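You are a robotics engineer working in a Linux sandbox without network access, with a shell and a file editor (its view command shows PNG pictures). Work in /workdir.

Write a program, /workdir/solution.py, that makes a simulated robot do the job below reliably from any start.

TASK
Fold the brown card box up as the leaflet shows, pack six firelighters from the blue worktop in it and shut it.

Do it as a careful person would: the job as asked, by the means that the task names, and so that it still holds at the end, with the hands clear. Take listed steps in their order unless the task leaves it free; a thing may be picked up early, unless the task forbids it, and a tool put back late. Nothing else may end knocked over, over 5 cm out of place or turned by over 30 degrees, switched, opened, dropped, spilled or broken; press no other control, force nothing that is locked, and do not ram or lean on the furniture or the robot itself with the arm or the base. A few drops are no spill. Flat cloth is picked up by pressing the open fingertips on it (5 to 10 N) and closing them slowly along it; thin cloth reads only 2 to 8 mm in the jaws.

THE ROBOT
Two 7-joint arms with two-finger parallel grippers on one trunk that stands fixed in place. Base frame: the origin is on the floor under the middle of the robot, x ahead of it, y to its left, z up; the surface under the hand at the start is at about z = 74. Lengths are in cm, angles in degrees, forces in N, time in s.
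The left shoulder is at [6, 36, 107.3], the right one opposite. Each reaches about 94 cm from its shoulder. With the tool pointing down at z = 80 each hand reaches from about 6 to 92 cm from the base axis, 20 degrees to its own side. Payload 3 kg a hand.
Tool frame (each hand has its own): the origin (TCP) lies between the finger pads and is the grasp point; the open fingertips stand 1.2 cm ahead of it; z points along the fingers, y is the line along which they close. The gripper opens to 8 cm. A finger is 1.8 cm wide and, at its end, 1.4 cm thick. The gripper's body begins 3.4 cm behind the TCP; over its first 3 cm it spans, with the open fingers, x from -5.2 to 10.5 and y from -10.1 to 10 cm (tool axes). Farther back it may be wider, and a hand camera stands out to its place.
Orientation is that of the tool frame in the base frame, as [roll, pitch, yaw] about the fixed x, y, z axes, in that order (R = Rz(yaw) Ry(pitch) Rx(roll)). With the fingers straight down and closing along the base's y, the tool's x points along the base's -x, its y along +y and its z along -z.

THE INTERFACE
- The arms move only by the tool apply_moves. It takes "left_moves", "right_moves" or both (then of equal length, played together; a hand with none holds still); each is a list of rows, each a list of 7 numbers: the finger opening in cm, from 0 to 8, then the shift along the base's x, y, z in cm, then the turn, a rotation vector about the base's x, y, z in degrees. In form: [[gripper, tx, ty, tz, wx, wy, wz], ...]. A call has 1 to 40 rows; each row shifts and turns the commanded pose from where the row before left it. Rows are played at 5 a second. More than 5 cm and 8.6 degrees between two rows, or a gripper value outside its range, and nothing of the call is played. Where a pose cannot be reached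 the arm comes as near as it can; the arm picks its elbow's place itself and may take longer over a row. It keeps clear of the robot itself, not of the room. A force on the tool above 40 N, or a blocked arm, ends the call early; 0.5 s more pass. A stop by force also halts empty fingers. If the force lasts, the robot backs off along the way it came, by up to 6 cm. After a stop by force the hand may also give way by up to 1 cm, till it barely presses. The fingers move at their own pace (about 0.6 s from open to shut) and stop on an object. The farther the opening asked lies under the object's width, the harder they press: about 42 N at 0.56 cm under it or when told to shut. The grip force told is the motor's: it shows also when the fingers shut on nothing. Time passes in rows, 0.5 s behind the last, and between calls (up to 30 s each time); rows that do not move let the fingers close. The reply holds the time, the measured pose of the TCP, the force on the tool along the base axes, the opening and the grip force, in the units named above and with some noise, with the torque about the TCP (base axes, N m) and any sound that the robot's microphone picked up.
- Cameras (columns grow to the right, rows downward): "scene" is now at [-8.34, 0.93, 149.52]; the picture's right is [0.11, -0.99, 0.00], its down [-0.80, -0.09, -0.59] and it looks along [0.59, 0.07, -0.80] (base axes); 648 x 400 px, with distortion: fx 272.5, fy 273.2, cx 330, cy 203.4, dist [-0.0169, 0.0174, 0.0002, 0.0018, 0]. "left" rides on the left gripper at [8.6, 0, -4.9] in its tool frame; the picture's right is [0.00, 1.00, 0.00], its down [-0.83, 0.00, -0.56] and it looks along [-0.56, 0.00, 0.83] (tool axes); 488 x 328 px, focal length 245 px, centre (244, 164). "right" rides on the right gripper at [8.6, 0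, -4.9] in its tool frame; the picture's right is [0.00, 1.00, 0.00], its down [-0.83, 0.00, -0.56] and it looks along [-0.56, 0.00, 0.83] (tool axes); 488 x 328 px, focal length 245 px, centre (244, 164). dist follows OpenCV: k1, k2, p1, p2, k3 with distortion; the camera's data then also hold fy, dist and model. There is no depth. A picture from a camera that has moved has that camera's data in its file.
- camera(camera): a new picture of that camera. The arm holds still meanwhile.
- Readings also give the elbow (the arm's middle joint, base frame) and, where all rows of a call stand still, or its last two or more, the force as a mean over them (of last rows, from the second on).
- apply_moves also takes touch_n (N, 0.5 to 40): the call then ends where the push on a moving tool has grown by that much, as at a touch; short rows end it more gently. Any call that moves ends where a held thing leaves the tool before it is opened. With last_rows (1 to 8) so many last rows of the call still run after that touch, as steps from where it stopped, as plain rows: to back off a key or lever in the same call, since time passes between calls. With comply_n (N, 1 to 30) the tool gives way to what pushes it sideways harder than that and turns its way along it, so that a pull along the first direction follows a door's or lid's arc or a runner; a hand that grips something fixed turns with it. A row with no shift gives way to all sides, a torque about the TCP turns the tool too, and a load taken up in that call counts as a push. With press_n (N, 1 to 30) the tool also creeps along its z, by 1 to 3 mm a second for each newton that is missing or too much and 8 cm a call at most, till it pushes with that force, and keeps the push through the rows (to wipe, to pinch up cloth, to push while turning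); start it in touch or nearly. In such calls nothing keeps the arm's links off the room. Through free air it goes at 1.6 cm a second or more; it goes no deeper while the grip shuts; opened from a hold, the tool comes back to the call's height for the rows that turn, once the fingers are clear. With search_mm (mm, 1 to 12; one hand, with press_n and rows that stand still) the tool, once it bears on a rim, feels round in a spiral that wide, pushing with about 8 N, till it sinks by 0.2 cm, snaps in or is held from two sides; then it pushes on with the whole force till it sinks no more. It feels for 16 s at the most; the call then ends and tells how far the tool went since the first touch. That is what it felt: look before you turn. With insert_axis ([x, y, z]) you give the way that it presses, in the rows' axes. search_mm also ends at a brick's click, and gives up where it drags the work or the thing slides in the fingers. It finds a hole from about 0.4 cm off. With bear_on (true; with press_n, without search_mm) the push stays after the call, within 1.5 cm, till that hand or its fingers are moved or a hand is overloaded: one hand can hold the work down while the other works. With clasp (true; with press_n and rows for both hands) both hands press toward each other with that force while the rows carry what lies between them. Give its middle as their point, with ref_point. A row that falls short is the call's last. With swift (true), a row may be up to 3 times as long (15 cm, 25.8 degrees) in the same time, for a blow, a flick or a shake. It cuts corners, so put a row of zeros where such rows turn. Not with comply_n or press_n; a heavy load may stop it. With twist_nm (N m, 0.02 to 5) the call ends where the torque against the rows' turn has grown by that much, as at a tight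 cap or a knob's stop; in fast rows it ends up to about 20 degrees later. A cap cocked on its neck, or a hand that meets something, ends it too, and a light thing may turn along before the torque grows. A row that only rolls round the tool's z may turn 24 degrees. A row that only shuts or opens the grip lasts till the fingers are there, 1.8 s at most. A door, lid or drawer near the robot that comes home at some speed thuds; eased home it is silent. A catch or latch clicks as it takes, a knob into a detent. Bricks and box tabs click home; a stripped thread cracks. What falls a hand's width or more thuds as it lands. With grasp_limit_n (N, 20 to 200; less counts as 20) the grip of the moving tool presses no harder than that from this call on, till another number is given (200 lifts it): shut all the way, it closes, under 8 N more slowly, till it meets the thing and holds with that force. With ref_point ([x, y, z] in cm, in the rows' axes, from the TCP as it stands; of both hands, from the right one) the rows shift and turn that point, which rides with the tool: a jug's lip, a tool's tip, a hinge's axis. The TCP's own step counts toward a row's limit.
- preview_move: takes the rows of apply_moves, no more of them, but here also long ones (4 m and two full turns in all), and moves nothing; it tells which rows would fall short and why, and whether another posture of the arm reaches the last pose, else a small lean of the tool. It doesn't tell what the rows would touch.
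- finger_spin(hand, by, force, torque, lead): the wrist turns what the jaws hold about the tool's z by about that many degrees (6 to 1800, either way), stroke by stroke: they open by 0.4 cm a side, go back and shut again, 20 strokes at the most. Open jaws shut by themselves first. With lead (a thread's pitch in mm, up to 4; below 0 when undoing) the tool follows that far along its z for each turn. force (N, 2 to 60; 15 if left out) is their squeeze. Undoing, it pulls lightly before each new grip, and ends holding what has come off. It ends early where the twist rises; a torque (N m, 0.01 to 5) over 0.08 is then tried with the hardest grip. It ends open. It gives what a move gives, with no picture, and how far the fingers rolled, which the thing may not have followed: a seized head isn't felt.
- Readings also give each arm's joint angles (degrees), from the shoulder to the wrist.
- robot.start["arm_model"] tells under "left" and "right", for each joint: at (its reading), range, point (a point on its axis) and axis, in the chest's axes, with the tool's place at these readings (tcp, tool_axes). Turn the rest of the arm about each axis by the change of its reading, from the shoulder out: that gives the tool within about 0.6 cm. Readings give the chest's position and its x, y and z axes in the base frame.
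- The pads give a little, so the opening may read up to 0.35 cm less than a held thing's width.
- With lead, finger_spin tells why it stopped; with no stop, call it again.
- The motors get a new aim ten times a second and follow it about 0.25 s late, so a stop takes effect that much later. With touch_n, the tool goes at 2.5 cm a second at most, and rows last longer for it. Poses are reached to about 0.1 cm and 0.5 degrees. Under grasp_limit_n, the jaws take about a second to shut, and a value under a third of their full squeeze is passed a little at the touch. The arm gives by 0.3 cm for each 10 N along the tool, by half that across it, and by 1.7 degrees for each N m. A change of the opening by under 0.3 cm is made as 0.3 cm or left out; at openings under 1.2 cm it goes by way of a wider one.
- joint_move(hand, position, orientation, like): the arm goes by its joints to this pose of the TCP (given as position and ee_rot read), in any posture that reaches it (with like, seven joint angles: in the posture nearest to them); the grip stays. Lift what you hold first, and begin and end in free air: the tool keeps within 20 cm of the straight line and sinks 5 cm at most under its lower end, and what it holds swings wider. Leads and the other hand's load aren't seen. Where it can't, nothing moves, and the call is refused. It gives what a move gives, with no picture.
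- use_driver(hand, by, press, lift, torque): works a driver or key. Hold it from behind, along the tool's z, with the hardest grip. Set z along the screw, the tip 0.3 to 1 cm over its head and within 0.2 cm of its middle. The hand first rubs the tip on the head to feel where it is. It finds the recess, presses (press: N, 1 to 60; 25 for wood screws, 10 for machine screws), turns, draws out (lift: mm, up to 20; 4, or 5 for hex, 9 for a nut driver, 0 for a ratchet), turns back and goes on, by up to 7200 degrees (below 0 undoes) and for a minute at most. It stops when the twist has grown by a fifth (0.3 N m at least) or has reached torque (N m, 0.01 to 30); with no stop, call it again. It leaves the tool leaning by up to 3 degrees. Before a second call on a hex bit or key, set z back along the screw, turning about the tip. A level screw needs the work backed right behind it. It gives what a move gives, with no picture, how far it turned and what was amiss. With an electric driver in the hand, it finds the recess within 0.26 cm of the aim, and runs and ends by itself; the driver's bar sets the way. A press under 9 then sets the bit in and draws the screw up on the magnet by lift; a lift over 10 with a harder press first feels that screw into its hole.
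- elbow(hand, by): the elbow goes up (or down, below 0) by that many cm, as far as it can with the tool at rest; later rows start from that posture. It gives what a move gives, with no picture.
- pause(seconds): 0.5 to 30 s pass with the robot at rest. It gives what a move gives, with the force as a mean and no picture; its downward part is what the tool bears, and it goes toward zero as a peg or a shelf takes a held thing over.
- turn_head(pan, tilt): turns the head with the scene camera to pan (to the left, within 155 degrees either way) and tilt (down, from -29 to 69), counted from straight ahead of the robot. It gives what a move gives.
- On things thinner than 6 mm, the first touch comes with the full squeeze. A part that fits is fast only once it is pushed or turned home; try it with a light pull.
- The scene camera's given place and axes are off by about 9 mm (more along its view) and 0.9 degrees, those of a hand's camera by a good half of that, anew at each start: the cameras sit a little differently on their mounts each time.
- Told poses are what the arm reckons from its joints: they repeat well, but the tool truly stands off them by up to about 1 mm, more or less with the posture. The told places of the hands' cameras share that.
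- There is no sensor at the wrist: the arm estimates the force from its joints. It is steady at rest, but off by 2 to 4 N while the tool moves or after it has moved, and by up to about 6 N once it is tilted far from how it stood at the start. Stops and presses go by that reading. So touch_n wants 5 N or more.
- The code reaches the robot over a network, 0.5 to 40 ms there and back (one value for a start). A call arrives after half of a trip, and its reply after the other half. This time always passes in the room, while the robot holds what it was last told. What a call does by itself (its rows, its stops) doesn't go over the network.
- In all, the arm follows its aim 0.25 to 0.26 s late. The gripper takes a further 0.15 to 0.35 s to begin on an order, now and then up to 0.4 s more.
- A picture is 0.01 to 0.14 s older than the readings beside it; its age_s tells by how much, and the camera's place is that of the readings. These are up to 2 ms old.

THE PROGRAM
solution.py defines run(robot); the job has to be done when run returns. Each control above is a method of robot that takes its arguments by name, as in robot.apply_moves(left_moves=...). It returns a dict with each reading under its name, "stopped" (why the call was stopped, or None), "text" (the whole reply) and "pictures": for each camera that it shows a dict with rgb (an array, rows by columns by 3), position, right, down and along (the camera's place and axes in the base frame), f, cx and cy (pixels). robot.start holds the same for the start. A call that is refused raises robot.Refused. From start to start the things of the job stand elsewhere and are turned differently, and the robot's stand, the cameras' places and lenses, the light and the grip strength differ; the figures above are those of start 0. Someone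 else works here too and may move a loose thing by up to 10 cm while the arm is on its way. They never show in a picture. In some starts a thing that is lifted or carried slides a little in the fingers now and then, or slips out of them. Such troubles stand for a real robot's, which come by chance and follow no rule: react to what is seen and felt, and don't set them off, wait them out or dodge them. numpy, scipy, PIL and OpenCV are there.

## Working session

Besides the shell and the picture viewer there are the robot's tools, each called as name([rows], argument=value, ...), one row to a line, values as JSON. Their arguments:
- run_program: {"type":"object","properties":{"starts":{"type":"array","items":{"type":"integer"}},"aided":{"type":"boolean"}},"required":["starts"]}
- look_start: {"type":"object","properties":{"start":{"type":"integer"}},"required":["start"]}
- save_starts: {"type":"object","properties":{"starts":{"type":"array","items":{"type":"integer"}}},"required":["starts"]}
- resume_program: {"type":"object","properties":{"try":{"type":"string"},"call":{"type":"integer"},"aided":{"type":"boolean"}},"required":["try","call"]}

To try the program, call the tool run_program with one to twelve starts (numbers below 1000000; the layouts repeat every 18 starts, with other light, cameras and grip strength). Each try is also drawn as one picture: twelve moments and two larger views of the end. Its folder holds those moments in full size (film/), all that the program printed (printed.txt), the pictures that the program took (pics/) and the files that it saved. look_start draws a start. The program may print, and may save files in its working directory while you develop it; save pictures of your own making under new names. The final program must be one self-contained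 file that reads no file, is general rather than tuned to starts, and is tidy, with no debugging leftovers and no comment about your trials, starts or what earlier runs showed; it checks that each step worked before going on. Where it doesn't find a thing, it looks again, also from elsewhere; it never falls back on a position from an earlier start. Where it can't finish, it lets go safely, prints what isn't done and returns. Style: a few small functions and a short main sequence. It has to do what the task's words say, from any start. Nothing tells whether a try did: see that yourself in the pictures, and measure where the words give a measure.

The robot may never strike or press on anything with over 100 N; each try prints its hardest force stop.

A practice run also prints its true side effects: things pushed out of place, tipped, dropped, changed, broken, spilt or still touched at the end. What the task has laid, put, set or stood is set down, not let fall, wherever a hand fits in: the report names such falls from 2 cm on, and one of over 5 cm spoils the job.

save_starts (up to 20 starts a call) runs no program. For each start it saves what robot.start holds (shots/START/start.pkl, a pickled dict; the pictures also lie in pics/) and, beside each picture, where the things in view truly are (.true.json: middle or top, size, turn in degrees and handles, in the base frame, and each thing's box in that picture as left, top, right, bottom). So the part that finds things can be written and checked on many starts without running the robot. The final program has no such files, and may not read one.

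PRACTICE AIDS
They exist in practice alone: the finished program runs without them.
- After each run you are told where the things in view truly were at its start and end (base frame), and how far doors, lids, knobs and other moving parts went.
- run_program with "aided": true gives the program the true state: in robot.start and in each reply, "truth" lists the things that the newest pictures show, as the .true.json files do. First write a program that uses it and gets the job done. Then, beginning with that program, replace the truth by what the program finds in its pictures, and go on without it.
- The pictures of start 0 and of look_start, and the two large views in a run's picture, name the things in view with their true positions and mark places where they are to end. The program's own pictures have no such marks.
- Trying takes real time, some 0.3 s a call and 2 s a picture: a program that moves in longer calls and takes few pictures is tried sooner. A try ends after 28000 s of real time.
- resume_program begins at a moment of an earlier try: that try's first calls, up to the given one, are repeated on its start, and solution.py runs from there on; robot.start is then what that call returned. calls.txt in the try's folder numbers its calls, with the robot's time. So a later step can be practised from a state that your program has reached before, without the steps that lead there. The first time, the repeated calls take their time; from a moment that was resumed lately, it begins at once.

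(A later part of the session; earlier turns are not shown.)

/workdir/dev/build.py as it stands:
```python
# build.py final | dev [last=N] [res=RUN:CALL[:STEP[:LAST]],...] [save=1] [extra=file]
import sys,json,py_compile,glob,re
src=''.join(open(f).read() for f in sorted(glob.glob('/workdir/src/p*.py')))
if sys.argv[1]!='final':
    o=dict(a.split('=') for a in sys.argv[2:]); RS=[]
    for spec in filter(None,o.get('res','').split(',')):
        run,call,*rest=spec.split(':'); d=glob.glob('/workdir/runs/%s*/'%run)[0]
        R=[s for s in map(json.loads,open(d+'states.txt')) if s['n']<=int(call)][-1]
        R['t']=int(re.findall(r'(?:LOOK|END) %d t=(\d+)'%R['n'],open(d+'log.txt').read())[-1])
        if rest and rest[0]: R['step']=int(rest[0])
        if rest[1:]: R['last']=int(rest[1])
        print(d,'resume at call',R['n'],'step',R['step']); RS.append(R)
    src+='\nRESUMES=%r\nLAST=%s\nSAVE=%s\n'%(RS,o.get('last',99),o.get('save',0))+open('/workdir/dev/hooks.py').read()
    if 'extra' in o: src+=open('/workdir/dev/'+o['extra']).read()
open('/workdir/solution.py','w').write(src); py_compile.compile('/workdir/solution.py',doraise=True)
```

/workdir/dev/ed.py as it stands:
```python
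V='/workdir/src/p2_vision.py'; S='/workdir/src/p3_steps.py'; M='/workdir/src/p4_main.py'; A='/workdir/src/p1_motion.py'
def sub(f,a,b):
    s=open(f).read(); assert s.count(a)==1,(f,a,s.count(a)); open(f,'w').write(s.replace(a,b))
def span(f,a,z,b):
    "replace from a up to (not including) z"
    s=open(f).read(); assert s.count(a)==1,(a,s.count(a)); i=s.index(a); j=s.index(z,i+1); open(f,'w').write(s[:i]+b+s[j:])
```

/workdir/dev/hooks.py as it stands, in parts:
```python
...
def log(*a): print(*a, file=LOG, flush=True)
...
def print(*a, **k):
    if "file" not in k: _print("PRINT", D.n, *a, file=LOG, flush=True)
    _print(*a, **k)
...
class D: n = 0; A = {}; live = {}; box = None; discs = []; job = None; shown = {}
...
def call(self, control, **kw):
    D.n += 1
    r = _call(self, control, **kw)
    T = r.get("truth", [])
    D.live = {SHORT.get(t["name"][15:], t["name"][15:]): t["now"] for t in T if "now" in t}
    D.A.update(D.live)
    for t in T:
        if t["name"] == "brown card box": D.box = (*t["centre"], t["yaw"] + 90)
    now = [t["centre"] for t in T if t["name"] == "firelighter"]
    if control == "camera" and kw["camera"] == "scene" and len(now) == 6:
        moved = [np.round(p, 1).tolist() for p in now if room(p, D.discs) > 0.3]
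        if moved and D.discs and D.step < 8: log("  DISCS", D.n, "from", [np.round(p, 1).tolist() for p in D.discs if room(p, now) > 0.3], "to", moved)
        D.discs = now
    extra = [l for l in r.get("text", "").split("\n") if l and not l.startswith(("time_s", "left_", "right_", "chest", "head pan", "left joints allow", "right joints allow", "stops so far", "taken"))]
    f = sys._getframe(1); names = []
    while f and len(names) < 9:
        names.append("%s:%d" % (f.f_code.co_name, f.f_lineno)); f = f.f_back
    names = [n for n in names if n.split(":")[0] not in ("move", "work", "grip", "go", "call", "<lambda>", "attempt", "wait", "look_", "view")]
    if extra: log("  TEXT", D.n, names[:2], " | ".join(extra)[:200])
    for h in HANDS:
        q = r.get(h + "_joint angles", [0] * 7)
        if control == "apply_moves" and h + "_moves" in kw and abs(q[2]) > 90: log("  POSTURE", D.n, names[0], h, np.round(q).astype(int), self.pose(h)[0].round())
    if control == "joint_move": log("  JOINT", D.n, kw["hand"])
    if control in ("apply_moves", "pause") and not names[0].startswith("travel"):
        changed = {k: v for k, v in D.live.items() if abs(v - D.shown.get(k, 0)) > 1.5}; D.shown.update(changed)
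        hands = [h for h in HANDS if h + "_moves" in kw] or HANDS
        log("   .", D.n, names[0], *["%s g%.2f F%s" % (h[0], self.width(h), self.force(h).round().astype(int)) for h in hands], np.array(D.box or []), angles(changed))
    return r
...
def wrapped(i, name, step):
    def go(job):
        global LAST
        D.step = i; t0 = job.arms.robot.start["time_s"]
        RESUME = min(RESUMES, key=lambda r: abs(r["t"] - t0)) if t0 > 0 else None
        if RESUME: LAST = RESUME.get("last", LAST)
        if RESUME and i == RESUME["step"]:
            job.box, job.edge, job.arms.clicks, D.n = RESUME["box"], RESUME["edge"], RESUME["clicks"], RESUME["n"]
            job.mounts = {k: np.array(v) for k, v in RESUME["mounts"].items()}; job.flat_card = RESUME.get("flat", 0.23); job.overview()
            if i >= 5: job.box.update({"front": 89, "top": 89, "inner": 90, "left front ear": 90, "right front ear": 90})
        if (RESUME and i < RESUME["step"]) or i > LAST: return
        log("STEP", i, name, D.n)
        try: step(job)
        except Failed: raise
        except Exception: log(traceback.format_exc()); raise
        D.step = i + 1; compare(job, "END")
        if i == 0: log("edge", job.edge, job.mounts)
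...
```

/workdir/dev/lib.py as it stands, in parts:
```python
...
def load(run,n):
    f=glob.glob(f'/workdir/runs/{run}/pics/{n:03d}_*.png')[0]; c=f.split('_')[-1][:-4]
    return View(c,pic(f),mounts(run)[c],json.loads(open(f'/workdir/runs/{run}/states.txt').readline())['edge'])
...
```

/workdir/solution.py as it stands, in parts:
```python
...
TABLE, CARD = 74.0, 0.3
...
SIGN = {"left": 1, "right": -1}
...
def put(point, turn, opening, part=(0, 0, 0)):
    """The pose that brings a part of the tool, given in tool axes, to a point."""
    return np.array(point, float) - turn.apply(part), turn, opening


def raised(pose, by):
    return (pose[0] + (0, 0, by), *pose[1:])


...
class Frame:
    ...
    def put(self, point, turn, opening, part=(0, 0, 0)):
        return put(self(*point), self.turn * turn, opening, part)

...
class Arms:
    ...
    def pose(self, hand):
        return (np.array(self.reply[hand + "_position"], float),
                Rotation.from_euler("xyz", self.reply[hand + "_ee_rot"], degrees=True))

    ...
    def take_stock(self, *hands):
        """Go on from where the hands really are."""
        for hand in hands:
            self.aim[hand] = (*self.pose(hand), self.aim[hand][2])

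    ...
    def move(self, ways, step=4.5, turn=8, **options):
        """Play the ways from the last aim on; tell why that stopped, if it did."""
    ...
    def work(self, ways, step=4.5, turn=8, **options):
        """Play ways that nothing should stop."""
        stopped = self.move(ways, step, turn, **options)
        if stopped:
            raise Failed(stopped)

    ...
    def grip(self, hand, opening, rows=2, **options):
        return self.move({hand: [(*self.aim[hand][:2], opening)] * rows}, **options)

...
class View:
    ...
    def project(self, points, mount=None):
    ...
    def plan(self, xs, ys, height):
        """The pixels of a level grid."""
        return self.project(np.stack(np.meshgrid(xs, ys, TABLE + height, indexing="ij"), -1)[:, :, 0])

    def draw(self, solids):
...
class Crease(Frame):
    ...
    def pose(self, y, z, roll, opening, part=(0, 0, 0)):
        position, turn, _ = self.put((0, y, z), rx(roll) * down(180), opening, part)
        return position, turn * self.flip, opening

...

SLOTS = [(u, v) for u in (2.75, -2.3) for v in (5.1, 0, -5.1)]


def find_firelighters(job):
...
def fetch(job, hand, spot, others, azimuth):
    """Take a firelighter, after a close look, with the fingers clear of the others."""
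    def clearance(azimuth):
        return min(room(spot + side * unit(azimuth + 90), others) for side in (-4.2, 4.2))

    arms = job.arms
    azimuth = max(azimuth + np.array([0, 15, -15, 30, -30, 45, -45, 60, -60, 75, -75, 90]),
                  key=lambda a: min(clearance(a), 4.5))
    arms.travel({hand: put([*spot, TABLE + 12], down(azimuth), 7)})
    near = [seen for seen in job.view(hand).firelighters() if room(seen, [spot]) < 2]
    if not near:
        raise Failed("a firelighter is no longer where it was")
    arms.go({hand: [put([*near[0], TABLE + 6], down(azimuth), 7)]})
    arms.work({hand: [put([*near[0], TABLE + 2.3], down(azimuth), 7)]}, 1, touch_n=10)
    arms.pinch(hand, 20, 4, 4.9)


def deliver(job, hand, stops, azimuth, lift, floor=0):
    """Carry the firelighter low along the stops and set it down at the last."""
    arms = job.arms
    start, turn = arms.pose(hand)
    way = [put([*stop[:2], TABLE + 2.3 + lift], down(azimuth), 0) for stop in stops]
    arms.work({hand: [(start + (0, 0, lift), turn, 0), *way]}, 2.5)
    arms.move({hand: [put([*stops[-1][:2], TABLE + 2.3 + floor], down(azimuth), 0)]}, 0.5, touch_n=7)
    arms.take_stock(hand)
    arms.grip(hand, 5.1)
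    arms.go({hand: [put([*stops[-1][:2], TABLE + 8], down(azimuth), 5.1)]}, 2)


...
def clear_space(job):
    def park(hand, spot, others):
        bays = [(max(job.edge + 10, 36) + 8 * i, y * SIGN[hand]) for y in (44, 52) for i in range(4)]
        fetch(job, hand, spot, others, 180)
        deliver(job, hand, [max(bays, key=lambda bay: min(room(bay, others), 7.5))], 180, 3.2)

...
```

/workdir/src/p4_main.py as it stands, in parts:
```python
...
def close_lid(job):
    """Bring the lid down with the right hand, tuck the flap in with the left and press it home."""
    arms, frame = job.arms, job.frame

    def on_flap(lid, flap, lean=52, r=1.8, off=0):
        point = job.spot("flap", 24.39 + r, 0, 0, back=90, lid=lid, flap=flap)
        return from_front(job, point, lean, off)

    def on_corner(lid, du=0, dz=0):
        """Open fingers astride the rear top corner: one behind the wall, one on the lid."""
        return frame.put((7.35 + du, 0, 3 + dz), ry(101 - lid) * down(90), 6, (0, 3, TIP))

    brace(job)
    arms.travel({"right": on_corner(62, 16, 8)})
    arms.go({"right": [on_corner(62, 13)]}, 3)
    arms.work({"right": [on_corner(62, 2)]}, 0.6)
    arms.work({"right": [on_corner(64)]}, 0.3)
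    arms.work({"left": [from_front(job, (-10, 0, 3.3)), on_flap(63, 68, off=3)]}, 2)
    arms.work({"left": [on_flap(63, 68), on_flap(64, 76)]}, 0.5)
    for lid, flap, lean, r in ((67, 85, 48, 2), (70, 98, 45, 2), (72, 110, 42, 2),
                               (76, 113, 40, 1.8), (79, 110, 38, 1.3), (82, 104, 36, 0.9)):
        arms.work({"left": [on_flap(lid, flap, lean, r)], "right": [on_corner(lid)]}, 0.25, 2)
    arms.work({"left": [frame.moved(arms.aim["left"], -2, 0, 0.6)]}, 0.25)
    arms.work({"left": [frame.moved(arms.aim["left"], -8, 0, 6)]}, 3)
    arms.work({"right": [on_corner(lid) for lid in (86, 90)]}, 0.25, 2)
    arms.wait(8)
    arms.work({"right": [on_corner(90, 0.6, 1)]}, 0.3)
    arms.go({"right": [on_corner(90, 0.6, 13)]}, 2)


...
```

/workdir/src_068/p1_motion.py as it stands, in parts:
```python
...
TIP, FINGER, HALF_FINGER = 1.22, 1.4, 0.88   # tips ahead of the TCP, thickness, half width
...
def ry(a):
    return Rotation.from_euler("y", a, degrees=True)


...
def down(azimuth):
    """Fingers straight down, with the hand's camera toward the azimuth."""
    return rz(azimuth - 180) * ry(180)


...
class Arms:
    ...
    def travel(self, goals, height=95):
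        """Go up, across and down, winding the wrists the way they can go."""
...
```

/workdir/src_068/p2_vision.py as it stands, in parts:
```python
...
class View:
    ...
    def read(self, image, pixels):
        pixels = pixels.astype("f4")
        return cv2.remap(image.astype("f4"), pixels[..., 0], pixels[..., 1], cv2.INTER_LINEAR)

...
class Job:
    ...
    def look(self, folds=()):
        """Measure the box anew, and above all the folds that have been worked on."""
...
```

resume_program(try="068_start18", call=783, aided=true)

```text
start 18: the program ran to its end; ended at 1662 s after 83 calls; force stops 0; side effects: none; picture: runs/069_start18/film.png
truly, at the start (base frame, cm): brown card box middle [46.7, -3.9, 74.1], turned -89.0 degrees; firelighter middle [53.0, 23.5, 75.3], turned 40.0 degrees; brown card box inside top [46.9, -3.9, 74.3], turned -89.0 degrees; firelighter middle [55.4, -31.7, 75.3], turned 83.0 degrees; firelighter middle [44.1, 21.3, 75.3], turned -89.0 degrees; firelighter middle [40.4, 34.0, 75.3], turned -60.0 degrees; firelighter middle [42.8, -21.9, 75.3], turned 54.0 degrees; firelighter middle [52.6, -22.6, 75.3], turned 177.0 degrees; brown card box right lid wing middle [64.8, -13.8, 74.1], turned to 0.0 degrees (shut 90.0, open 0.0); brown card box right back ear middle [55.9, -14.8, 74.1], turned to 0.0 degrees (shut 90.0, open 0.0); brown card box right side middle [46.8, -15.0, 74.1], turned to 0.0 degrees (shut 90.0, open 0.0); brown card box lid middle [64.4, -3.6, 74.1], turned to 0.0 degrees (shut 90.0, open 0.0); brown card box left side middle [46.6, 7.2, 74.1], turned to 0.0 degrees (shut 90.0, open 0.0); brown card box back wall middle [55.8, -3.8, 74.1], turned to -0.0 degrees (shut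 90.0, open 0.0); brown card box left back ear middle [55.6, 7.3, 74.1], turned to 0.0 degrees (shut 90.0, open 0.0); brown card box lid flap middle [72.6, -3.5, 74.1], turned to 0.0 degrees (shut 90.0, open 0.0)
truly, at the end (base frame, cm): brown card box inside top [45.0, 6.1, 74.3], turned 180.0 degrees; brown card box wall top middle [45.1, 13.2, 78.1], turned to 86.3 degrees (shut 90.0, open 0.0); brown card box front wall middle [45.1, 13.5, 76.1], turned to 89.2 degrees (shut 90.0, open 0.0); brown card box inner wall middle [45.1, 12.8, 76.2], turned to 92.7 degrees (shut 90.0, open 0.0); brown card box lid flap middle [45.1, 12.3, 76.4], turned to 85.7 degrees (shut 90.0, open 0.0); brown card box left side middle [54.2, 6.3, 76.1], turned to 89.7 degrees (shut 90.0, open 0.0); brown card box lid middle [45.0, 5.6, 78.0], turned to 93.6 degrees (shut 90.0, open 0.0); brown card box right lid wing middle [36.4, 5.9, 76.6], turned to 93.3 degrees (shut 90.0, open 0.0); brown card box right side middle [35.8, 6.3, 76.1], turned to 89.0 degrees (shut 90.0, open 0.0)
truly, parts that move: brown card box right lid wing turns from 90 (shut) to 0 (open) degrees: 0 at the start, 0 to 157.6 on the way, 93.3 at the end; brown card box right back ear turns from 90 (shut) to 0 (open) degrees: 0 at the start, -29.8 to 138.1 on the way, 89.2 at the end; brown card box right side turns from 90 (shut) to 0 (open) degrees: 0 at the start, 0 to 148.6 on the way, 89 at the end; brown card box lid turns from 90 (shut) to 0 (open) degrees: 0 at the start, -0.7 to 93.6 on the way, 93.6 at the end; brown card box left side turns from 90 (shut) to 0 (open) degrees: 0 at the start, 0 to 149.3 on the way, 89.7 at the end; brown card box back wall turns from 90 (shut) to 0 (open)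 degrees: -0 at the start, -0.3 to 90.6 on the way, 86.8 at the end; brown card box left back ear turns from 90 (shut) to 0 (open) degrees: 0 at the start, -32.5 to 140.7 on the way, 89.2 at the end; brown card box lid flap turns from 90 (shut) to 0 (open) degrees: 0 at the start, 0 to 118 on the way, 85.7 at the end
The box is folded, packed and shut.
```

```bash
cd /workdir; sed -n '/STEP 8/,$p' runs/069_start18/log.txt | sed 's/[LR]be:[0-9/]*//g; s/  */ /g' | cut -c1-170
```

```text
STEP 8 shut the lid 784
DO creasing the lid 784
 . 787 brace:1121 l g0.00 F[ 0 -2 3] [ 46.3 -1.1 74.1 -12. ] Ls:90 Lfe:90 top:86 front:89 Lw:91 back:38
 . 788 brace:1122 l g0.00 F[1 1 2] [ 46.3 -1.1 74.1 -12. ] Rs:89
 . 790 crease_lid:1133 r g0.00 F[3 0 1] [ 46.3 -1.1 74.1 -12. ] Rw:94
 . 791 crease_lid:1134 r g0.00 F[ 3 -1 1] [ 46.3 -1.1 74.1 -12. ] 
 . 792 crease_lid:1135 r g0.00 F[ 3 -1 1] [ 46.3 -1.1 74.1 -12. ] 
 . 793 crease_lid:1136 l g0.00 F[ 0 -1 2] r g0.00 F[ 3 -1 1] [ 46.3 -1.1 74.1 -12. ] 
 . 794 crease_lid:1137 r g0.00 F[4 2 2] [ 46.3 -1.1 74.1 -12. ] 
 . 795 crease_lid:1138 l g0.00 F[ 0 -2 1] r g0.00 F[3 0 2] [ 46.3 -1.1 74.1 -12. ] 
 BADVIEW 800 scene
LOOK 806 t=1527 [ 46.2 -0.9 -12.5] err [-0.11 0.16 -0.48] front:89/89 top:86/86 inner:90/0 back:37/38 flap:69/68 Ls:91/90 Lfe:86/90 Lw:94/91 Rs:95/89 Rfe:89/0 Rw:95/94
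DO moving the box 806
 . 809 steer:675 l g4.00 F[ 0 -2 2] [ 46.3 -1.1 74.1 -12. ] inner:93
 . 810 pinch:227 l g0.22 F[ 1 -1 2] [ 46.3 -1. 74.2 -13. ] 
 . 811 steer:677 l g0.22 F[ 2 -2 3] [ 45. 6. 74.1 270. ] 
 . 812 steer:678 l g3.02 F[ 3 -2 2] [ 45. 6. 74.1 270. ] 
 . 813 steer:679 l g3.02 F[ 2 -2 0] [ 45. 6. 74.1 270. ] 
 JOINT 815 left
LOOK 820 t=1550 [ 44.9 6.1 -90.3] err [-0.06 0.07 -0.3 ] front:89/89 top:86/86 inner:90/93 back:37/38 flap:69/68 Ls:92/90 Lfe:86/90 Lw:94/91 Rs:89/89 Rfe:89/0 Rw:95/94
DO creasing the lid 820
 . 823 brace:1121 l g0.00 F[ 0 -1 3] [ 45. 6. 74.1 270. ] 
 . 824 brace:1122 l g0.00 F[1 0 2] [ 45. 6. 74.1 270. ] 
 . 826 crease_lid:1133 r g0.00 F[ 3 -1 0] [ 45. 6. 74.1 270. ] flap:68
 . 827 crease_lid:1134 r g0.00 F[ 4 -2 1] [ 45. 6. 74.1 270. ] lid:6
 . 828 crease_lid:1135 r g0.00 F[5 0 3] [ 45. 6.1 74.1 -90. ] lid:66
 . 829 crease_lid:1136 l g0.00 F[ 0 -1 3] r g0.00 F[4 0 3] [ 45. 6.1 74.1 -90. ] 
 . 830 crease_lid:1137 r g0.00 F[4 2 2] [ 45. 6.1 74.1 -90. ] lid:37
 . 831 crease_lid:1138 l g0.00 F[ 0 -1 2] r g0.00 F[6 1 2] [ 45. 6.1 74.1 -90. ] 
LOOK 837 t=1598 [ 44.9 6.1 -90. ] err [-0.07 0.01 -0.01] front:89/89 top:86/86 inner:90/93 back:50/38 lid:38/37 flap:69/68 Ls:92/90 Lfe:86/90 Lw:94/91 Rs:89/89 Rfe:89/0 R
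DO shutting the lid 837
 . 840 brace:1121 l g0.00 F[ 0 -1 3] [ 45. 6.1 74.1 -90. ] back:51
 . 841 brace:1122 l g0.00 F[0 0 2] [ 45. 6.1 74.1 -90. ] 
 POSTURE 842 travel:203 right [ 116 -25 -97 153 47 18 -209] [ 45. -16. 88.]
 POSTURE 843 close_lid:1155 right [ 135 -45 -117 150 26 -1 -199] [ 45. -13. 80.]
 . 843 close_lid:1155 r g6.15 F[ 3 -1 3] [ 45. 6.1 74.1 -90. ] 
 POSTURE 844 close_lid:1156 right [ 155 -48 -122 142 21 -7 -183] [45. -2. 80.]
 . 844 close_lid:1156 r g6.15 F[ 2 -2 4] [ 45. 6.2 74.1 270. ] back:90 lid:46 
 POSTURE 845 close_lid:1157 right [ 161 -46 -125 140 22 -7 -181] [45. 0. 80.]
 . 845 close_lid:1157 r g6.14 F[ 3 -2 2] [ 45. 6.2 74.1 270. ] lid:61
 . 846 close_lid:1158 l g0.00 F[ 0 -2 2] [ 45. 6.2 74.1 270. ] 
 . 847 close_lid:1159 l g0.00 F[0 0 4] [ 45. 6.2 74.1 270. ] flap:79 lid:63
 POSTURE 848 close_lid:1162 right [ 138 -79 -115 130 -95 30 -94] [45. 1. 80.]
 . 848 close_lid:1162 l g0.00 F[ 1 -1 4] r g6.15 F[5 2 2] [ 45. 6.1 74.1 270. ] back:88 lid:69
 POSTURE 849 close_lid:1162 right [ 139 -78 -114 130 -94 33 -94] [45. 1. 80.]
 . 849 close_lid:1162 l g0.00 F[1 2 4] r g6.16 F[4 1 2] [ 45. 6. 74.1 270. ] flap:88 lid:73
 POSTURE 850 close_lid:1162 right [ 140 -77 -114 130 -93 34 -93] [45. 1. 80.]
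 . 850 close_lid:1162 l g0.00 F[0 3 4] r g6.17 F[ 4 -2 2] [ 45. 6. 74.1 270. ] flap:98 lid:75
 POSTURE 851 close_lid:1162 right [ 142 -75 -113 129 -92 38 -92] [45. 1. 79.]
 . 851 close_lid:1162 l g0.00 F[0 2 3] r g6.16 F[ 3 -2 2] [ 45. 6. 74.1 270. ] flap:101 lid:79
 POSTURE 852 close_lid:1162 right [ 143 -74 -113 129 -90 40 -91] [45. 1. 79.]
 . 852 close_lid:1162 l g0.00 F[0 0 4] r g6.16 F[ 3 -2 2] [ 45. 6. 74.1 270. ] flap:91 back:86 lid:83
 POSTURE 853 close_lid:1162 right [ 145 -73 -112 128 -88 43 -91] [45. 1. 79.]
 . 853 close_lid:1162 l g0.00 F[ 0 -2 5] r g5.94 F[ 3 -1 4] [ 45. 6.2 74.1 270. ] lid:86
 . 854 close_lid:1163 l g0.00 F[ 2 -2 2] [ 45. 6.2 74.1 270. ] 
 . 855 close_lid:1164 l g0.00 F[ 1 -3 1] [ 45. 6.2 74.1 270. ] 
 POSTURE 856 close_lid:1165 right [ 149 -70 -112 125 -85 50 -90] [45. 1. 79.]
 . 856 close_lid:1165 r g5.88 F[ 3 -1 4] [ 45. 6.3 74.1 270. ] lid:93
 . 857 close_lid:1166 l g0.00 F[ 1 -3 1] r g5.89 F[3 0 4] [ 45. 6.3 74.1 270. ] 
 POSTURE 858 close_lid:1167 right [ 148 -69 -110 126 -84 51 -91] [45. 1. 80.]
 . 858 close_lid:1167 r g5.89 F[ 3 1 -1] [ 45. 6.3 74.1 270. ] 
 POSTURE 859 close_lid:1168 right [140 -63 -95 129 -70 59 -95] [45. 1. 92.]
 . 859 close_lid:1168 r g5.89 F[2 2 0] [ 45. 6.3 74.1 270. ] flap:86
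 JOINT 861 right
LOOK 866 t=1661 [ 44.9 6.4 -90.4] err [-0.06 0.06 -0.42] front:89/89 top:86/86 inner:90/93 back:89/87 lid:101/94 flap:70/86 Ls:92/90 Lfe:86/90 Lw:94/91 Rs:90/89 Rfe:89/0 
END 866 t=1661 [ 44.9 6.4 -90.4] err [-0.06 0.06 -0.42] front:89/89 top:86/86 inner:90/93 back:89/87 lid:101/94 flap:70/86 Ls:92/90 Lfe:86/90 Lw:94/91 Rs:90/89 Rfe:89/0 R
PRINT 866 The box is folded, packed and shut.
```

```bash
cd /workdir && ls dev | tr '\n' ' '; echo; sed -n '795,797p' runs/068_start18/calls.txt | cut -c1-400; python3 - <<'EOF'
import pickle,numpy as np
s=pickle.load(open('/workdir/shots/0/start.pkl','rb'))
m=s['arm_model']['right']
print(type(m)); 
for j in (m['joints'] if isinstance(m,dict) and 'joints' in m else m): print(j)
EOF
grep -c POSTURE runs/068*/log.txt; grep -h POSTURE runs/068*/log.txt | awk '{print $3,$4}' | sort | uniq -c
```

```text
NOTES.md a_base.py b_truth.py build.py c1.py c_ops.py digest.sh e1.py e10.py e11.py e12.py e13.py e14.py e15.py e16.py e17.py e18.py e19.py e2.py e20.py e21.py e22.py e23.py e24.py e25.py e26.py e27.py e28.py e29.py e3.py e30.py e31.py e32.py e33.py e4.py e5.py e6.py e7.py e8.py e9.py ed.py edges.py hooks.py last.sh lib.py lib0.py lib1.py mk.sh show.py t1.py t2.py t3.py t4.py v1.py v2.py v3.py v4.py v5.py v6.py v7.py 
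795 1509.2 s apply_moves
796 1511.0 s apply_moves
797 1512.2 s apply_moves
<class 'dict'>
at
range
point
axis
slides
tcp
tool_axes
runs/068_start13/log.txt:81
runs/068_start14/log.txt:84
runs/068_start15/log.txt:91
runs/068_start16/log.txt:79
runs/068_start17/log.txt:84
runs/068_start18/log.txt:79
runs/068_start19/log.txt:84
runs/068_start23/log.txt:86
runs/068_start24/log.txt:35
runs/068_start8/log.txt:77
runs/068_start9/log.txt:84
     11 break_top:856 right
     11 break_top:857 right
     10 break_top:861 right
     10 break_top:864 right
     10 break_top:865 right
     10 break_top:866 right
     53 curl:745 right
     53 curl:747 right
     53 curl:749 right
     53 curl:750 right
      1 deliver:1061 left
      3 deliver:1061 right
      1 deliver:1062 left
      3 deliver:1062 right
      1 deliver:1064 left
      3 deliver:1064 right
      1 deliver:1065 left
      3 deliver:1065 right
      1 fetch:1051 left
      3 fetch:1051 right
      1 fetch:1052 left
      3 fetch:1052 right
      1 let_go:249 right
     10 lift_front:837 right
     10 lift_front:839 right
     10 lift_front:840 right
     10 lift_front:841 right
      1 pinch:227 left
     90 pinch:227 right
     64 scoop:729 right
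     64 scoop:730 right
     64 scoop:731 right
     67 scoop:735 right
     12 steer:675 right
     12 steer:677 right
     12 steer:678 right
     12 steer:679 right
      1 travel:203 left
    126 travel:203 right
```

```bash
cd /workdir && python3 - <<'EOF'
import pickle,numpy as np
s=pickle.load(open('/workdir/shots/0/start.pkl','rb'))
m=s['arm_model']['right']
for k in m: print(k,m[k])
EOF
grep -h POSTURE runs/068_start9/log.txt | awk '!s[$3]++' | cut -c1-120 | head -20; grep -h "POSTURE.*\(fetch\|deliver\)" runs/068*/log.txt | cut -c1-120 | awk 'NR%3==1'; grep -h "POSTURE.*steer:677" runs/068*/log.txt | cut -c1-120 | head -5
```

```text
at [8.35, -3.98, 5.0, 132.9, 0.43, 51.09, 13.06]
range [[-164.0, 164.0], [-99.0, 99.0], [-164.0, 164.0], [6.0, 174.0], [-164.0, 164.0], [-33.0, 179.0], [-209.0, 119.0]]
point [[6.0, -36.0, 0.0], [6.0, -36.0, 0.0], [3.83, -36.32, 31.52], [11.84, -34.42, 32.09], [45.97, -26.43, 14.38], [45.97, -26.43, 14.38], [54.54, -24.44, 3.67]]
axis [[0.0, 0.0, 1.0], [-0.1452, 0.9894, 0.0], [-0.0687, -0.0101, 0.9976], [-0.2308, 0.973, -0.0061], [0.7577, 0.1758, -0.6285], [-0.2262, 0.9741, -0.0002], [-0.0005, -0.0003, -1.0]]
slides [False, False, False, False, False, False, False]
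tcp [54.53, -24.45, -6.33]
tool_axes [[-1.0, -0.0002, 0.0005], [-0.0002, 1.0, -0.0003], [-0.0005, -0.0003, -1.0]]
  POSTURE 89 fetch:1051 right [-91 -31 105 166  81  30 -64] [ 34. -41.  80.]
  POSTURE 90 fetch:1052 right [-104  -37  120  162   94   31  -73] [ 34. -41.  76.]
  POSTURE 91 pinch:227 right [-104  -37  120  162   94   31  -73] [ 34. -41.  76.]
  POSTURE 92 deliver:1061 right [-104  -33  110  162   81   31  -70] [ 36. -44.  79.]
  POSTURE 93 deliver:1062 right [-112  -39  121  159   91   32  -76] [ 36. -44.  76.]
  POSTURE 94 deliver:1064 right [-112  -39  121  159   91   32  -76] [ 36. -44.  76.]
  POSTURE 95 deliver:1065 right [-93 -31  98 165  72  32 -64] [ 36. -44.  82.]
  POSTURE 146 travel:203 right [-24 -20 103 161   4  12 -13] [21.  0. 84.]
  POSTURE 148 scoop:729 right [-63 -29 139 156   6  -2 -15] [24.  0. 77.]
  POSTURE 149 scoop:730 right [-70 -33 145 154   6  -5 -15] [25.  0. 75.]
  POSTURE 150 scoop:731 right [-67 -33 143 154   6  -5 -14] [25.  0. 75.]
  POSTURE 151 scoop:735 right [-61 -27 136 156   5  -1 -16] [25.  0. 78.]
  POSTURE 153 curl:745 right [-95 -28 149 135  50  53 -77] [28.  0. 78.]
  POSTURE 155 curl:747 right [-56 -31 138 151  55   8 -58] [25.  0. 78.]
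  POSTURE 156 curl:749 right [-56 -31 138 151  55   8 -58] [25.  0. 78.]
  POSTURE 157 curl:750 right [-29 -26 110 156  42  16 -47] [23.  0. 84.]
  POSTURE 167 steer:675 right [-58 -28 132 157  -2  -1  -9] [25.  0. 78.]
  POSTURE 169 steer:677 right [-88 -52 138 101  24  58  41] [42. 11. 78.]
  POSTURE 170 steer:678 right [-88 -52 139 101  24  58  41] [42. 11. 78.]
  POSTURE 171 steer:679 right [-86 -48 135  98  22  65  43] [42. 13. 84.]
  POSTURE 55 fetch:1051 left [-59 -38 104 166  86  37 -36] [33. 26. 80.]
  POSTURE 59 deliver:1062 left [-112  -52  117  147   87   44  -68] [44. 44. 76.]
  POSTURE 67 fetch:1051 right [-60 -34 104 167  85  33 -36] [ 33. -26.  80.]
  POSTURE 71 deliver:1062 right [-114  -49  118  147   86   42  -68] [ 44. -44.  76.]
  POSTURE 44 fetch:1051 right [-56 -38 103 168  87  37 -35] [ 32. -26.  80.]
  POSTURE 48 deliver:1062 right [-104  -48  115  159   96   43  -76] [ 36. -44.  76.]
  POSTURE 89 fetch:1051 right [-91 -31 105 166  81  30 -64] [ 34. -41.  80.]
  POSTURE 93 deliver:1062 right [-112  -39  121  159   91   32  -76] [ 36. -44.  76.]
  POSTURE 170 steer:677 right [-87 -52 138 102  25  58  41] [42. 11. 78.]
  POSTURE 194 steer:677 right [-92 -50 142 100  20  58  43] [43. 11. 78.]
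  POSTURE 168 steer:677 right [-87 -52 138 101  25  59  41] [42. 11. 78.]
  POSTURE 171 steer:677 right [-91 -51 141 100  22  57  42] [43. 11. 78.]
  POSTURE 171 steer:677 right [-89 -53 139  99  23  59  42] [43. 11. 78.]
```

```bash
cd /workdir && cat > /tmp/e1.py <<'EOF'
exec(open('/workdir/dev/ed.py').read())
sub(M,'ry(101 - lid) * down(90), 6, (0, 3, TIP))','ry(101 - lid) * down(-90), 6, (0, -3, TIP))')
sub(M,'''    arms.travel({"right": on_corner(62, 16, 8)})
    arms.go({"right": [on_corner(62, 13)]}, 3)
''','''    arms.travel({"right": on_corner(62, 13, 8)})
    arms.go({"right": [on_corner(62, 12)]}, 3)
''')
sub('/workdir/dev/hooks.py','''"left front ear": 90, "right front ear": 90})
''','''"left front ear": 90, "right front ear": 90})
            job.look()
''')
sub('/workdir/dev/hooks.py','''and abs(q[2]) > 90: log(''','''and (abs(q[2]) > 90 or D.step in QSTEPS): log(''')
sub('/workdir/dev/build.py',"""src+='\\nRESUMES=%r""","""src+='\\nQSTEPS=[%s]'%o.get('q','')+'\\nRESUMES=%r""")
EOF
python3 /tmp/e1.py && python3 dev/build.py dev res=068_start18:783 q=8
```

```text
/workdir/runs/068_start18/ resume at call 783 step 8
```

resume_program(try="068_start18", call=783, aided=true)

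```text
start 18: the program ran to its end; ended at 1607 s after 66 calls; force stops 0; side effects: none; picture: runs/070_start18/film.png
truly, at the start (base frame, cm): brown card box middle [46.7, -3.9, 74.1], turned -89.0 degrees; firelighter middle [53.0, 23.5, 75.3], turned 40.0 degrees; brown card box inside top [46.9, -3.9, 74.3], turned -89.0 degrees; firelighter middle [55.4, -31.7, 75.3], turned 83.0 degrees; firelighter middle [44.1, 21.3, 75.3], turned -89.0 degrees; firelighter middle [40.4, 34.0, 75.3], turned -60.0 degrees; firelighter middle [42.8, -21.9, 75.3], turned 54.0 degrees; firelighter middle [52.6, -22.6, 75.3], turned 177.0 degrees; brown card box right lid wing middle [64.8, -13.8, 74.1], turned to 0.0 degrees (shut 90.0, open 0.0); brown card box right back ear middle [55.9, -14.8, 74.1], turned to 0.0 degrees (shut 90.0, open 0.0); brown card box right side middle [46.8, -15.0, 74.1], turned to 0.0 degrees (shut 90.0, open 0.0); brown card box lid middle [64.4, -3.6, 74.1], turned to 0.0 degrees (shut 90.0, open 0.0); brown card box left side middle [46.6, 7.2, 74.1], turned to 0.0 degrees (shut 90.0, open 0.0); brown card box back wall middle [55.8, -3.8, 74.1], turned to -0.0 degrees (shut 90.0, open 0.0); brown card box left back ear middle [55.6, 7.3, 74.1], turned to 0.0 degrees (shut 90.0, open 0.0); brown card box lid flap middle [72.6, -3.5, 74.1], turned to 0.0 degrees (shut 90.0, open 0.0)
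truly, at the end (base frame, cm): brown card box inside top [45.1, 6.3, 74.3], turned -180.0 degrees; brown card box wall top middle [45.0, 13.3, 78.1], turned to 86.3 degrees (shut 90.0, open 0.0); brown card box front wall middle [45.0, 13.7, 76.1], turned to 89.2 degrees (shut 90.0, open 0.0); brown card box inner wall middle [45.0, 12.9, 76.2], turned to 92.7 degrees (shut 90.0, open 0.0); brown card box lid flap middle [45.0, 12.5, 76.6], turned to 87.8 degrees (shut 90.0, open 0.0); brown card box lid middle [45.1, 5.8, 78.1], turned to 91.8 degrees (shut 90.0, open 0.0); brown card box left side middle [54.2, 6.5, 76.1], turned to 90.2 degrees (shut 90.0, open 0.0); brown card box right lid wing middle [36.4, 6.1, 76.6], turned to 93.5 degrees (shut 90.0, open 0.0); brown card box right side middle [35.9, 6.4, 76.1], turned to 88.8 degrees (shut 90.0, open 0.0)
truly, parts that move: brown card box right lid wing turns from 90 (shut) to 0 (open) degrees: 0 at the start, 0 to 93.6 on the way, 93.5 at the end; brown card box right back ear turns from 90 (shut) to 0 (open) degrees: 0 at the start, 0 to 90 on the way, 89.3 at the end; brown card box right side turns from 90 (shut) to 0 (open) degrees: 0 at the start, 0 to 88.8 on the way, 88.8 at the end; brown card box lid turns from 90 (shut) to 0 (open) degrees: 0 at the start, -0.1 to 91.8 on the way, 91.8 at the end; brown card box left side turns from 90 (shut) to 0 (open) degrees: 0 at the start, 0 to 90.3 on the way, 90.2 at the end; brown card box back wall turns from 90 (shut) to 0 (open) degrees: -0 at the start, -0 to 90.6 on the way, 88 at the end; brown card box left back ear turns from 90 (shut) to 0 (open) degrees: 0 at the start, 0 to 90 on the way, 89.4 at the end; brown card box lid flap turns from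 90 (shut) to 0 (open) degrees: 0 at the start, 0 to 105.3 on the way, 87.8 at the end
The box is folded, packed and shut.
```

```bash
cd /workdir; sed -n '/DO creasing/,$p' runs/070_start18/log.txt | sed 's/[LR]be:[0-9/]*//g; s/  */ /g' | grep -v "travel" | cut -c1-130
```

```text
DO creasing the lid 803
 POSTURE 806 brace:1121 left [ 5 25 6 143 90 48 16] [45. 18. 77.]
 . 806 brace:1121 l g0.00 F[ 0 -2 3] [ 45. 6.1 74.1 -90. ] Rs:89
 POSTURE 807 brace:1122 left [ 7 25 8 142 93 46 16] [45. 15. 77.]
 . 807 brace:1122 l g0.00 F[ 0 -1 2] [ 45. 6.1 74.1 -90. ] 
 POSTURE 809 crease_lid:1133 right [ 21 16 -7 146 89 50 -156] [ 45. -16. 82.]
 . 809 crease_lid:1133 r g0.00 F[6 1 2] [ 45. 6.1 74.1 -90. ] flap:68 Rw:94
 POSTURE 810 crease_lid:1134 right [ 30 9 2 141 93 40 -140] [45. -3. 90.]
 . 810 crease_lid:1134 r g0.00 F[ 4 -1 1] [ 45. 6.1 74.1 -90. ] lid:6
 POSTURE 811 crease_lid:1135 right [ 37 26 8 124 105 31 -143] [45. 9. 84.]
 . 811 crease_lid:1135 r g0.00 F[5 0 3] [ 45. 6.2 74.1 -90. ] lid:66
 . 812 crease_lid:1136 l g0.00 F[ 0 -1 2] r g0.00 F[4 0 2] [ 45. 6.2 74.1 -90. ] 
 POSTURE 813 crease_lid:1137 right [ 27 8 2 143 91 42 -141] [45. -6. 90.]
 . 813 crease_lid:1137 r g0.00 F[4 2 1] [ 45. 6.2 74.1 -90. ] lid:37
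 POSTURE 814 crease_lid:1138 left [ 5 25 6 143 90 48 16] [45. 18. 77.]
 POSTURE 814 crease_lid:1138 right [ 23 0 -2 148 82 46 -138] [ 45. -12. 92.]
 . 814 crease_lid:1138 l g0.00 F[ 0 -2 1] r g0.00 F[4 1 1] [ 45. 6.2 74.1 -90. ] 
LOOK 820 t=1547 [ 44.9 6.3 -90. ] err [-0.07 0.05 -0.02] front:88/89 top:89/86 inner:90/93 back:50/38 lid:38/37 flap:71/68 Ls:93/9
DO shutting the lid 820
 POSTURE 823 brace:1121 left [ 5 25 6 143 90 48 16] [45. 18. 77.]
 . 823 brace:1121 l g0.00 F[ 0 -2 3] [ 45. 6.2 74.1 -90. ] back:51
 POSTURE 824 brace:1122 left [ 7 26 8 142 93 46 16] [45. 15. 77.]
 . 824 brace:1122 l g0.00 F[0 1 2] [ 45. 6.2 74.1 -90. ] 
 POSTURE 826 close_lid:1155 right [ 18 20 8 142 90 32 -59] [ 45. -12. 80.]
 . 826 close_lid:1155 r g5.90 F[4 1 2] [ 45. 6.2 74.1 -90. ] 
 POSTURE 827 close_lid:1156 right [ 25 25 14 133 95 25 -53] [45. -1. 80.]
 . 827 close_lid:1156 r g5.89 F[ 3 -2 1] [ 45. 6.4 74.1 -90. ] back:90 lid:46 
 POSTURE 828 close_lid:1157 right [ 28 27 14 130 93 22 -49] [45. 1. 80.]
 . 828 close_lid:1157 r g5.89 F[ 3 -3 4] [ 45. 6.4 74.1 -90. ] lid:61
 POSTURE 829 close_lid:1158 left [ 6 11 8 148 85 48 28] [45. 16. 85.]
 . 829 close_lid:1158 l g0.00 F[ 1 -1 1] [ 45. 6.4 74.1 -90. ] 
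 POSTURE 830 close_lid:1159 left [ 8 16 10 145 90 46 24] [45. 14. 83.]
 . 830 close_lid:1159 l g0.00 F[0 0 5] [ 45. 6.4 74.1 -90. ] flap:80
 POSTURE 831 close_lid:1162 left [ 9 17 10 145 90 42 26] [45. 14. 82.]
 POSTURE 831 close_lid:1162 right [ 29 27 14 130 89 19 -44] [45. 1. 80.]
 . 831 close_lid:1162 l g0.00 F[1 0 4] r g5.90 F[3 1 2] [ 45.1 6.4 74.1 -90. ] flap:83 back:88 lid:68
 POSTURE 832 close_lid:1162 left [ 10 18 10 144 90 38 27] [45. 14. 81.]
 POSTURE 832 close_lid:1162 right [ 31 27 13 130 83 17 -38] [45. 1. 80.]
 . 832 close_lid:1162 l g0.00 F[0 1 4] r g5.90 F[ 4 -1 2] [ 45.1 6.3 74.1 -90. ] flap:93 lid:71
 POSTURE 833 close_lid:1162 left [ 12 18 11 144 89 35 29] [45. 13. 80.]
 POSTURE 833 close_lid:1162 right [ 32 27 12 130 79 16 -33] [45. 1. 80.]
 . 833 close_lid:1162 l g0.00 F[0 2 3] r g5.92 F[ 4 -2 3] [ 45.1 6.3 74.1 -90. ] flap:104 lid:73
 POSTURE 834 close_lid:1162 left [ 13 19 11 143 89 33 29] [45. 13. 80.]
 POSTURE 834 close_lid:1162 right [ 36 27 10 130 71 14 -24] [45. 1. 79.]
 . 834 close_lid:1162 l g0.00 F[1 1 3] r g5.89 F[ 4 -2 4] [ 45.1 6.3 74.1 -90. ] lid:77
 POSTURE 835 close_lid:1162 left [ 14 19 11 143 88 31 31] [45. 14. 80.]
 POSTURE 835 close_lid:1162 right [ 40 27 6 131 63 14 -16] [45. 1. 79.]
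 . 835 close_lid:1162 l g0.00 F[0 1 2] r g5.88 F[ 4 -2 5] [ 45.1 6.3 74.1 -90. ] flap:100 lid:81
 POSTURE 836 close_lid:1162 left [ 14 19 11 143 86 29 32] [45. 14. 79.]
 POSTURE 836 close_lid:1162 right [ 44 27 2 131 57 14 -8] [45. 1. 79.]
 . 836 close_lid:1162 l g0.00 F[ 0 -1 2] r g5.92 F[ 4 -1 4] [ 45.1 6.3 74.1 -90. ] flap:91 lid:84
 POSTURE 837 close_lid:1163 left [ 13 17 10 145 84 31 33] [45. 16. 80.]
 . 837 close_lid:1163 l g0.00 F[ 1 -2 2] [ 45.1 6.4 74.1 -90. ] 
 POSTURE 838 close_lid:1164 left [ 7 4 3 152 67 39 41] [45. 24. 86.]
 . 838 close_lid:1164 l g0.00 F[ 0 -2 1] [ 45.1 6.4 74.1 -90. ] 
 POSTURE 839 close_lid:1165 right [ 56 28 -9 130 41 18 10] [45. 2. 79.]
 . 839 close_lid:1165 r g5.89 F[4 0 4] [ 45.1 6.5 74.1 -90. ] lid:91
 . 840 close_lid:1166 l g0.00 F[ 0 -2 2] r g5.90 F[4 0 2] [ 45.1 6.5 74.1 -90. ] 
 POSTURE 841 close_lid:1167 right [ 56 26 -10 131 40 19 10] [45. 1. 80.]
 . 841 close_lid:1167 r g5.90 F[ 2 2 -1] [ 45.1 6.5 74.1 -90. ] 
 POSTURE 842 close_lid:1168 right [ 62 9 -19 134 22 31 26] [45. 1. 92.]
 . 842 close_lid:1168 r g5.90 F[ 2 1 -3] [ 45.1 6.5 74.1 -90. ] flap:88
 JOINT 844 right
LOOK 849 t=1606 [ 45. 6.5 -90.1] err [-0.11 0.04 -0.1 ] front:88/89 top:89/86 inner:90/93 back:90/88 lid:89/92 flap:71/88 Ls:93/90
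END 849 t=1606 [ 45. 6.5 -90.1] err [-0.11 0.04 -0.1 ] front:88/89 top:89/86 inner:90/93 back:90/88 lid:89/92 flap:71/88 Ls:93/90 
PRINT 849 The box is folded, packed and shut.
```

```bash
cd /workdir && for s in 13:198 14:149 16:152 18:371 23:195; do d=runs/068_start${s%:*}; n=${s#*:}; echo "== $s"; grep -v "POSTURE\|TEXT" $d/log.txt | awk -v n=$n '$1=="." && $2>=n-3 && $2<=n+3' | sed 's/  */ /g' | cut -c1-110; done; echo; grep -h "scoop:73[01]" runs/068*/log.txt | grep -v "POSTURE\|TEXT" | grep -o "scoop:73. r g[0-9.]* F\[[^]]*\]" | sed 's/  */ /g; s/scoop://' | paste - - | awk 'NR%3==0' | head -24; sed -n '/^def scoop/,/^def curl/p' solution.py | head -5; grep -n "grasp_limit_n=20)" src/p3_steps.py
```

```text
== 13:198
 . 195 scoop:729 r g5.36 F[ 0 0 -1] [ 35.4 0. 74.2 270. ] 
 . 196 scoop:730 r g5.36 F[0 0 3] [ 35.4 0. 74.1 270. ] 
 . 197 scoop:731 r g3.23 F[-4 1 11] [ 35.7 -0.1 74.1 269. ] Rs:9
 . 198 scoop:735 r g1.74 F[-1 0 5] [ 36.2 -0.1 74.1 269. ] Rs:26
 . 199 scoop:735 r g0.25 F[ 1 1 -1] [ 34.9 -0.1 74.3 270. ] Rs:69
 . 200 pinch:227 r g0.25 F[ 1 1 -1] [ 34.9 -0.2 74.3 270. ] 
 . 201 curl:745 r g0.25 F[-1 1 1] [ 34.9 -0.1 74.3 -90. ] Rs:118
== 14:149
 . 147 scoop:729 r g5.30 F[-1 0 -2] [40.6 0. 74.2 89. ] 
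 . 148 scoop:730 r g5.30 F[-2 -1 2] [40.6 0. 74.1 89. ] 
 . 149 scoop:731 r g3.82 F[-1 0 -4] [41.2 0. 74.2 89. ] 
 . 150 scoop:735 r g0.00 F[ 0 -2 -4] [42.9 -0.1 74.2 89. ] 
 . 151 pinch:227 r g0.00 F[ 0 -2 -4] [42.9 -0.1 74.2 89. ] 
 . 152 let_go:249 l g8.00 F[ 1 1 -1] r g0.00 F[-2 -1 -2] [42.9 -0.1 74.2 89. ] 
== 16:152
 . 149 scoop:729 r g5.40 F[-2 1 2] [40.4 0. 74.2 89. ] 
 . 150 scoop:730 r g5.42 F[-2 1 6] [40.4 0. 74.1 89. ] 
 . 151 scoop:731 r g3.19 F[-3 0 14] [40.9 -0.1 74.1 89. ] Ls:9
 . 152 scoop:735 r g1.78 F[-4 -2 6] [41.3 0. 74.1 89. ] Ls:26
 . 153 scoop:735 r g0.65 F[-2 1 -1] [40.7 -0.1 74.6 89. ] Ls:53
 . 154 pinch:227 r g0.23 F[-2 1 0] [40. 0. 74.3 89. ] Ls:69
 . 155 curl:745 r g0.23 F[-2 0 -1] [40.1 0. 74.3 89. ] Ls:118
== 18:371
 . 369 scoop:729 r g5.55 F[1 1 1] [37.9 7.1 74.2 0. ] 
 . 370 scoop:730 r g5.55 F[-1 2 2] [38. 7.1 74.2 0. ] 
 . 371 scoop:731 r g3.91 F[2 2 1] [38.6 6.9 74.2 -1. ] inner:4 top:2
 . 372 scoop:735 r g0.92 F[2 1 0] [39.1 6.5 74.1 -3. ] inner:21 top:14 front:9
 . 373 pinch:227 r g0.29 F[5 0 6] [38.1 6.9 74.2 -2. ] inner:52 front:0
== 23:195
 . 192 scoop:729 r g5.29 F[-2 1 0] [ 40.5 -0.1 74.2 270. ] 
 . 193 scoop:730 r g5.31 F[-2 -2 6] [ 40.5 -0.1 74.1 270. ] 
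 . 194 scoop:731 r g3.46 F[-6 -3 12] [ 40.7 -0.1 74.1 269. ] Rs:6
 . 195 scoop:735 r g2.21 F[-3 -1 6] [ 41.3 -0.2 74.1 269. ] Rs:17
 . 196 scoop:735 r g0.29 F[-1 1 0] [ 40.1 -0.1 74.3 270. ] Rs:67
 . 197 pinch:227 r g0.23 F[-1 0 0] [ 40. -0.1 74.3 270. ] Rs:69
 . 198 curl:745 r g0.23 F[ 1 -1 1] [ 39.9 -0.2 74.2 -90. ] Rs:119

730 r g5.35 F[-1 0 4]	731 r g3.25 F[-2 0 13]
730 r g5.40 F[-2 0 1]	731 r g2.58 F[-4 1 12]
730 r g5.40 F[-2 -1 0]	731 r g3.14 F[-6 -2 12]
730 r g5.40 F[-1 0 -2]	731 r g2.56 F[-7 -2 14]
730 r g5.37 F[0 1 2]	731 r g3.26 F[-3 0 12]
730 r g5.37 F[-1 0 1]	731 r g2.58 F[-3 -1 15]
730 r g5.40 F[-1 0 6]	731 r g3.17 F[-7 0 12]
730 r g5.40 F[-3 1 5]	731 r g2.79 F[-8 0 15]
730 r g5.42 F[-2 -1 4]	731 r g3.16 F[-6 0 13]
730 r g5.39 F[-4 -1 5]	731 r g3.07 F[-7 -1 16]
730 r g5.40 F[2 2 2]	731 r g3.28 F[ 1 1 11]
730 r g5.37 F[2 2 5]	731 r g2.59 F[ 0 4 13]
730 r g5.35 F[0 1 4]	731 r g3.25 F[-1 0 15]
730 r g5.35 F[-1 0 3]	731 r g2.62 F[-4 0 11]
730 r g5.31 F[-2 -2 6]	731 r g3.46 F[-6 -3 12]
730 r g5.42 F[-1 2 3]	731 r g2.57 F[-5 -1 14]
730 r g5.41 F[-1 -1 4]	731 r g3.20 F[-4 -2 13]
730 r g5.41 F[-2 -1 6]	731 r g2.58 F[-5 -2 18]
730 r g5.40 F[-2 -1 3]	731 r g3.21 F[-4 0 14]
730 r g5.40 F[-2 0 4]	731 r g2.57 F[-5 -2 15]
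730 r g5.54 F[-2 0 2]	731 r g3.05 F[-5 -2 15]
730 r g5.38 F[-3 0 2]	731 r g2.60 F[-7 0 13]
def scoop(job, hand, crease):
    """Hook an overhanging flap from below and take it by its faces; tell how far out."""
    arms, lean, lap, opening = job.arms, 19, 1.5, 5.4
    pin = crease.length - lap / sin(lean) - 0.5

153:    arms.grip(hand, 0, 6, grasp_limit_n=20)
301:            if not job.arms.move({"right": [astride(job, *step)]}, 0.2, grasp_limit_n=20):
341:    arms.move({"right": [on_strip(job, 90, 80, 58, 3.1, 2.4)]}, 0.2, grasp_limit_n=20)
364:                arms.grip("right", opening, 5, grasp_limit_n=20)
```

```bash
cd /workdir && cat > /tmp/e1.py <<'EOF'
exec(open('/workdir/dev/ed.py').read())
sub(V,'''        return self.project(np.stack(np.meshgrid(xs, ys, TABLE + height, indexing="ij"), -1)[:, :, 0])
''','''        grid = np.stack(np.meshgrid(xs, ys, TABLE + height, indexing="ij"), -1)
        return self.project(grid[:, :, 0])
''')
sub(M,'''    start, turn = arms.pose(hand)
    way = [put([*stop[:2], TABLE + 2.3 + lift], down(azimuth), 0) for stop in stops]
    arms.work({hand: [(start + (0, 0, lift), turn, 0), *way]}, 2.5)
    arms.move({hand: [put([*stops[-1][:2], TABLE + 2.3 + floor], down(azimuth), 0)]}, 0.5, touch_n=7)
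    arms.take_stock(hand)
    arms.grip(hand, 5.1)
    arms.go({hand: [put([*stops[-1][:2], TABLE + 8], down(azimuth), 5.1)]}, 2)
''','''    way = [(*arms.pose(hand), 0), *(put([*stop[:2], HOLD], down(azimuth), 0) for stop in stops)]
    arms.work({hand: [raised(pose, lift) for pose in way]}, 2.5)
    arms.move({hand: [raised(way[-1], floor)]}, 0.5, touch_n=7)
    arms.take_stock(hand)
    arms.grip(hand, 5.1)
    arms.go({hand: [put([*stops[-1][:2], TABLE + 8], down(azimuth), 5.1)]}, 2)
''')
sub(M,'put([*near[0], TABLE + 2.3], down','put([*near[0], HOLD], down')
sub(M,'''for v in (5.1, 0, -5.1)]
''','''for v in (5.1, 0, -5.1)]
HOLD = TABLE + 2.3   # the height at which the fingers take one
''')
sub(M,'''        bays = [(max(job.edge + 10, 36) + 8 * i, y * SIGN[hand]) for y in (44, 52) for i in range(4)]
''','''        first = max(job.edge + 10, 36)
        bays = [(first + 8 * i, y * SIGN[hand]) for y in (44, 52) for i in range(4)]
''')
EOF
python3 /tmp/e1.py && python3 dev/build.py final && awk 'length>100{print FILENAME": "FNR": "length}' solution.py; python3 -m pyflakes solution.py 2>&1 | head; wc -l solution.py; python3 dev/build.py dev; cp -r src src_071
```

```text
python3.13: No module named pyflakes
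1210 solution.py
```

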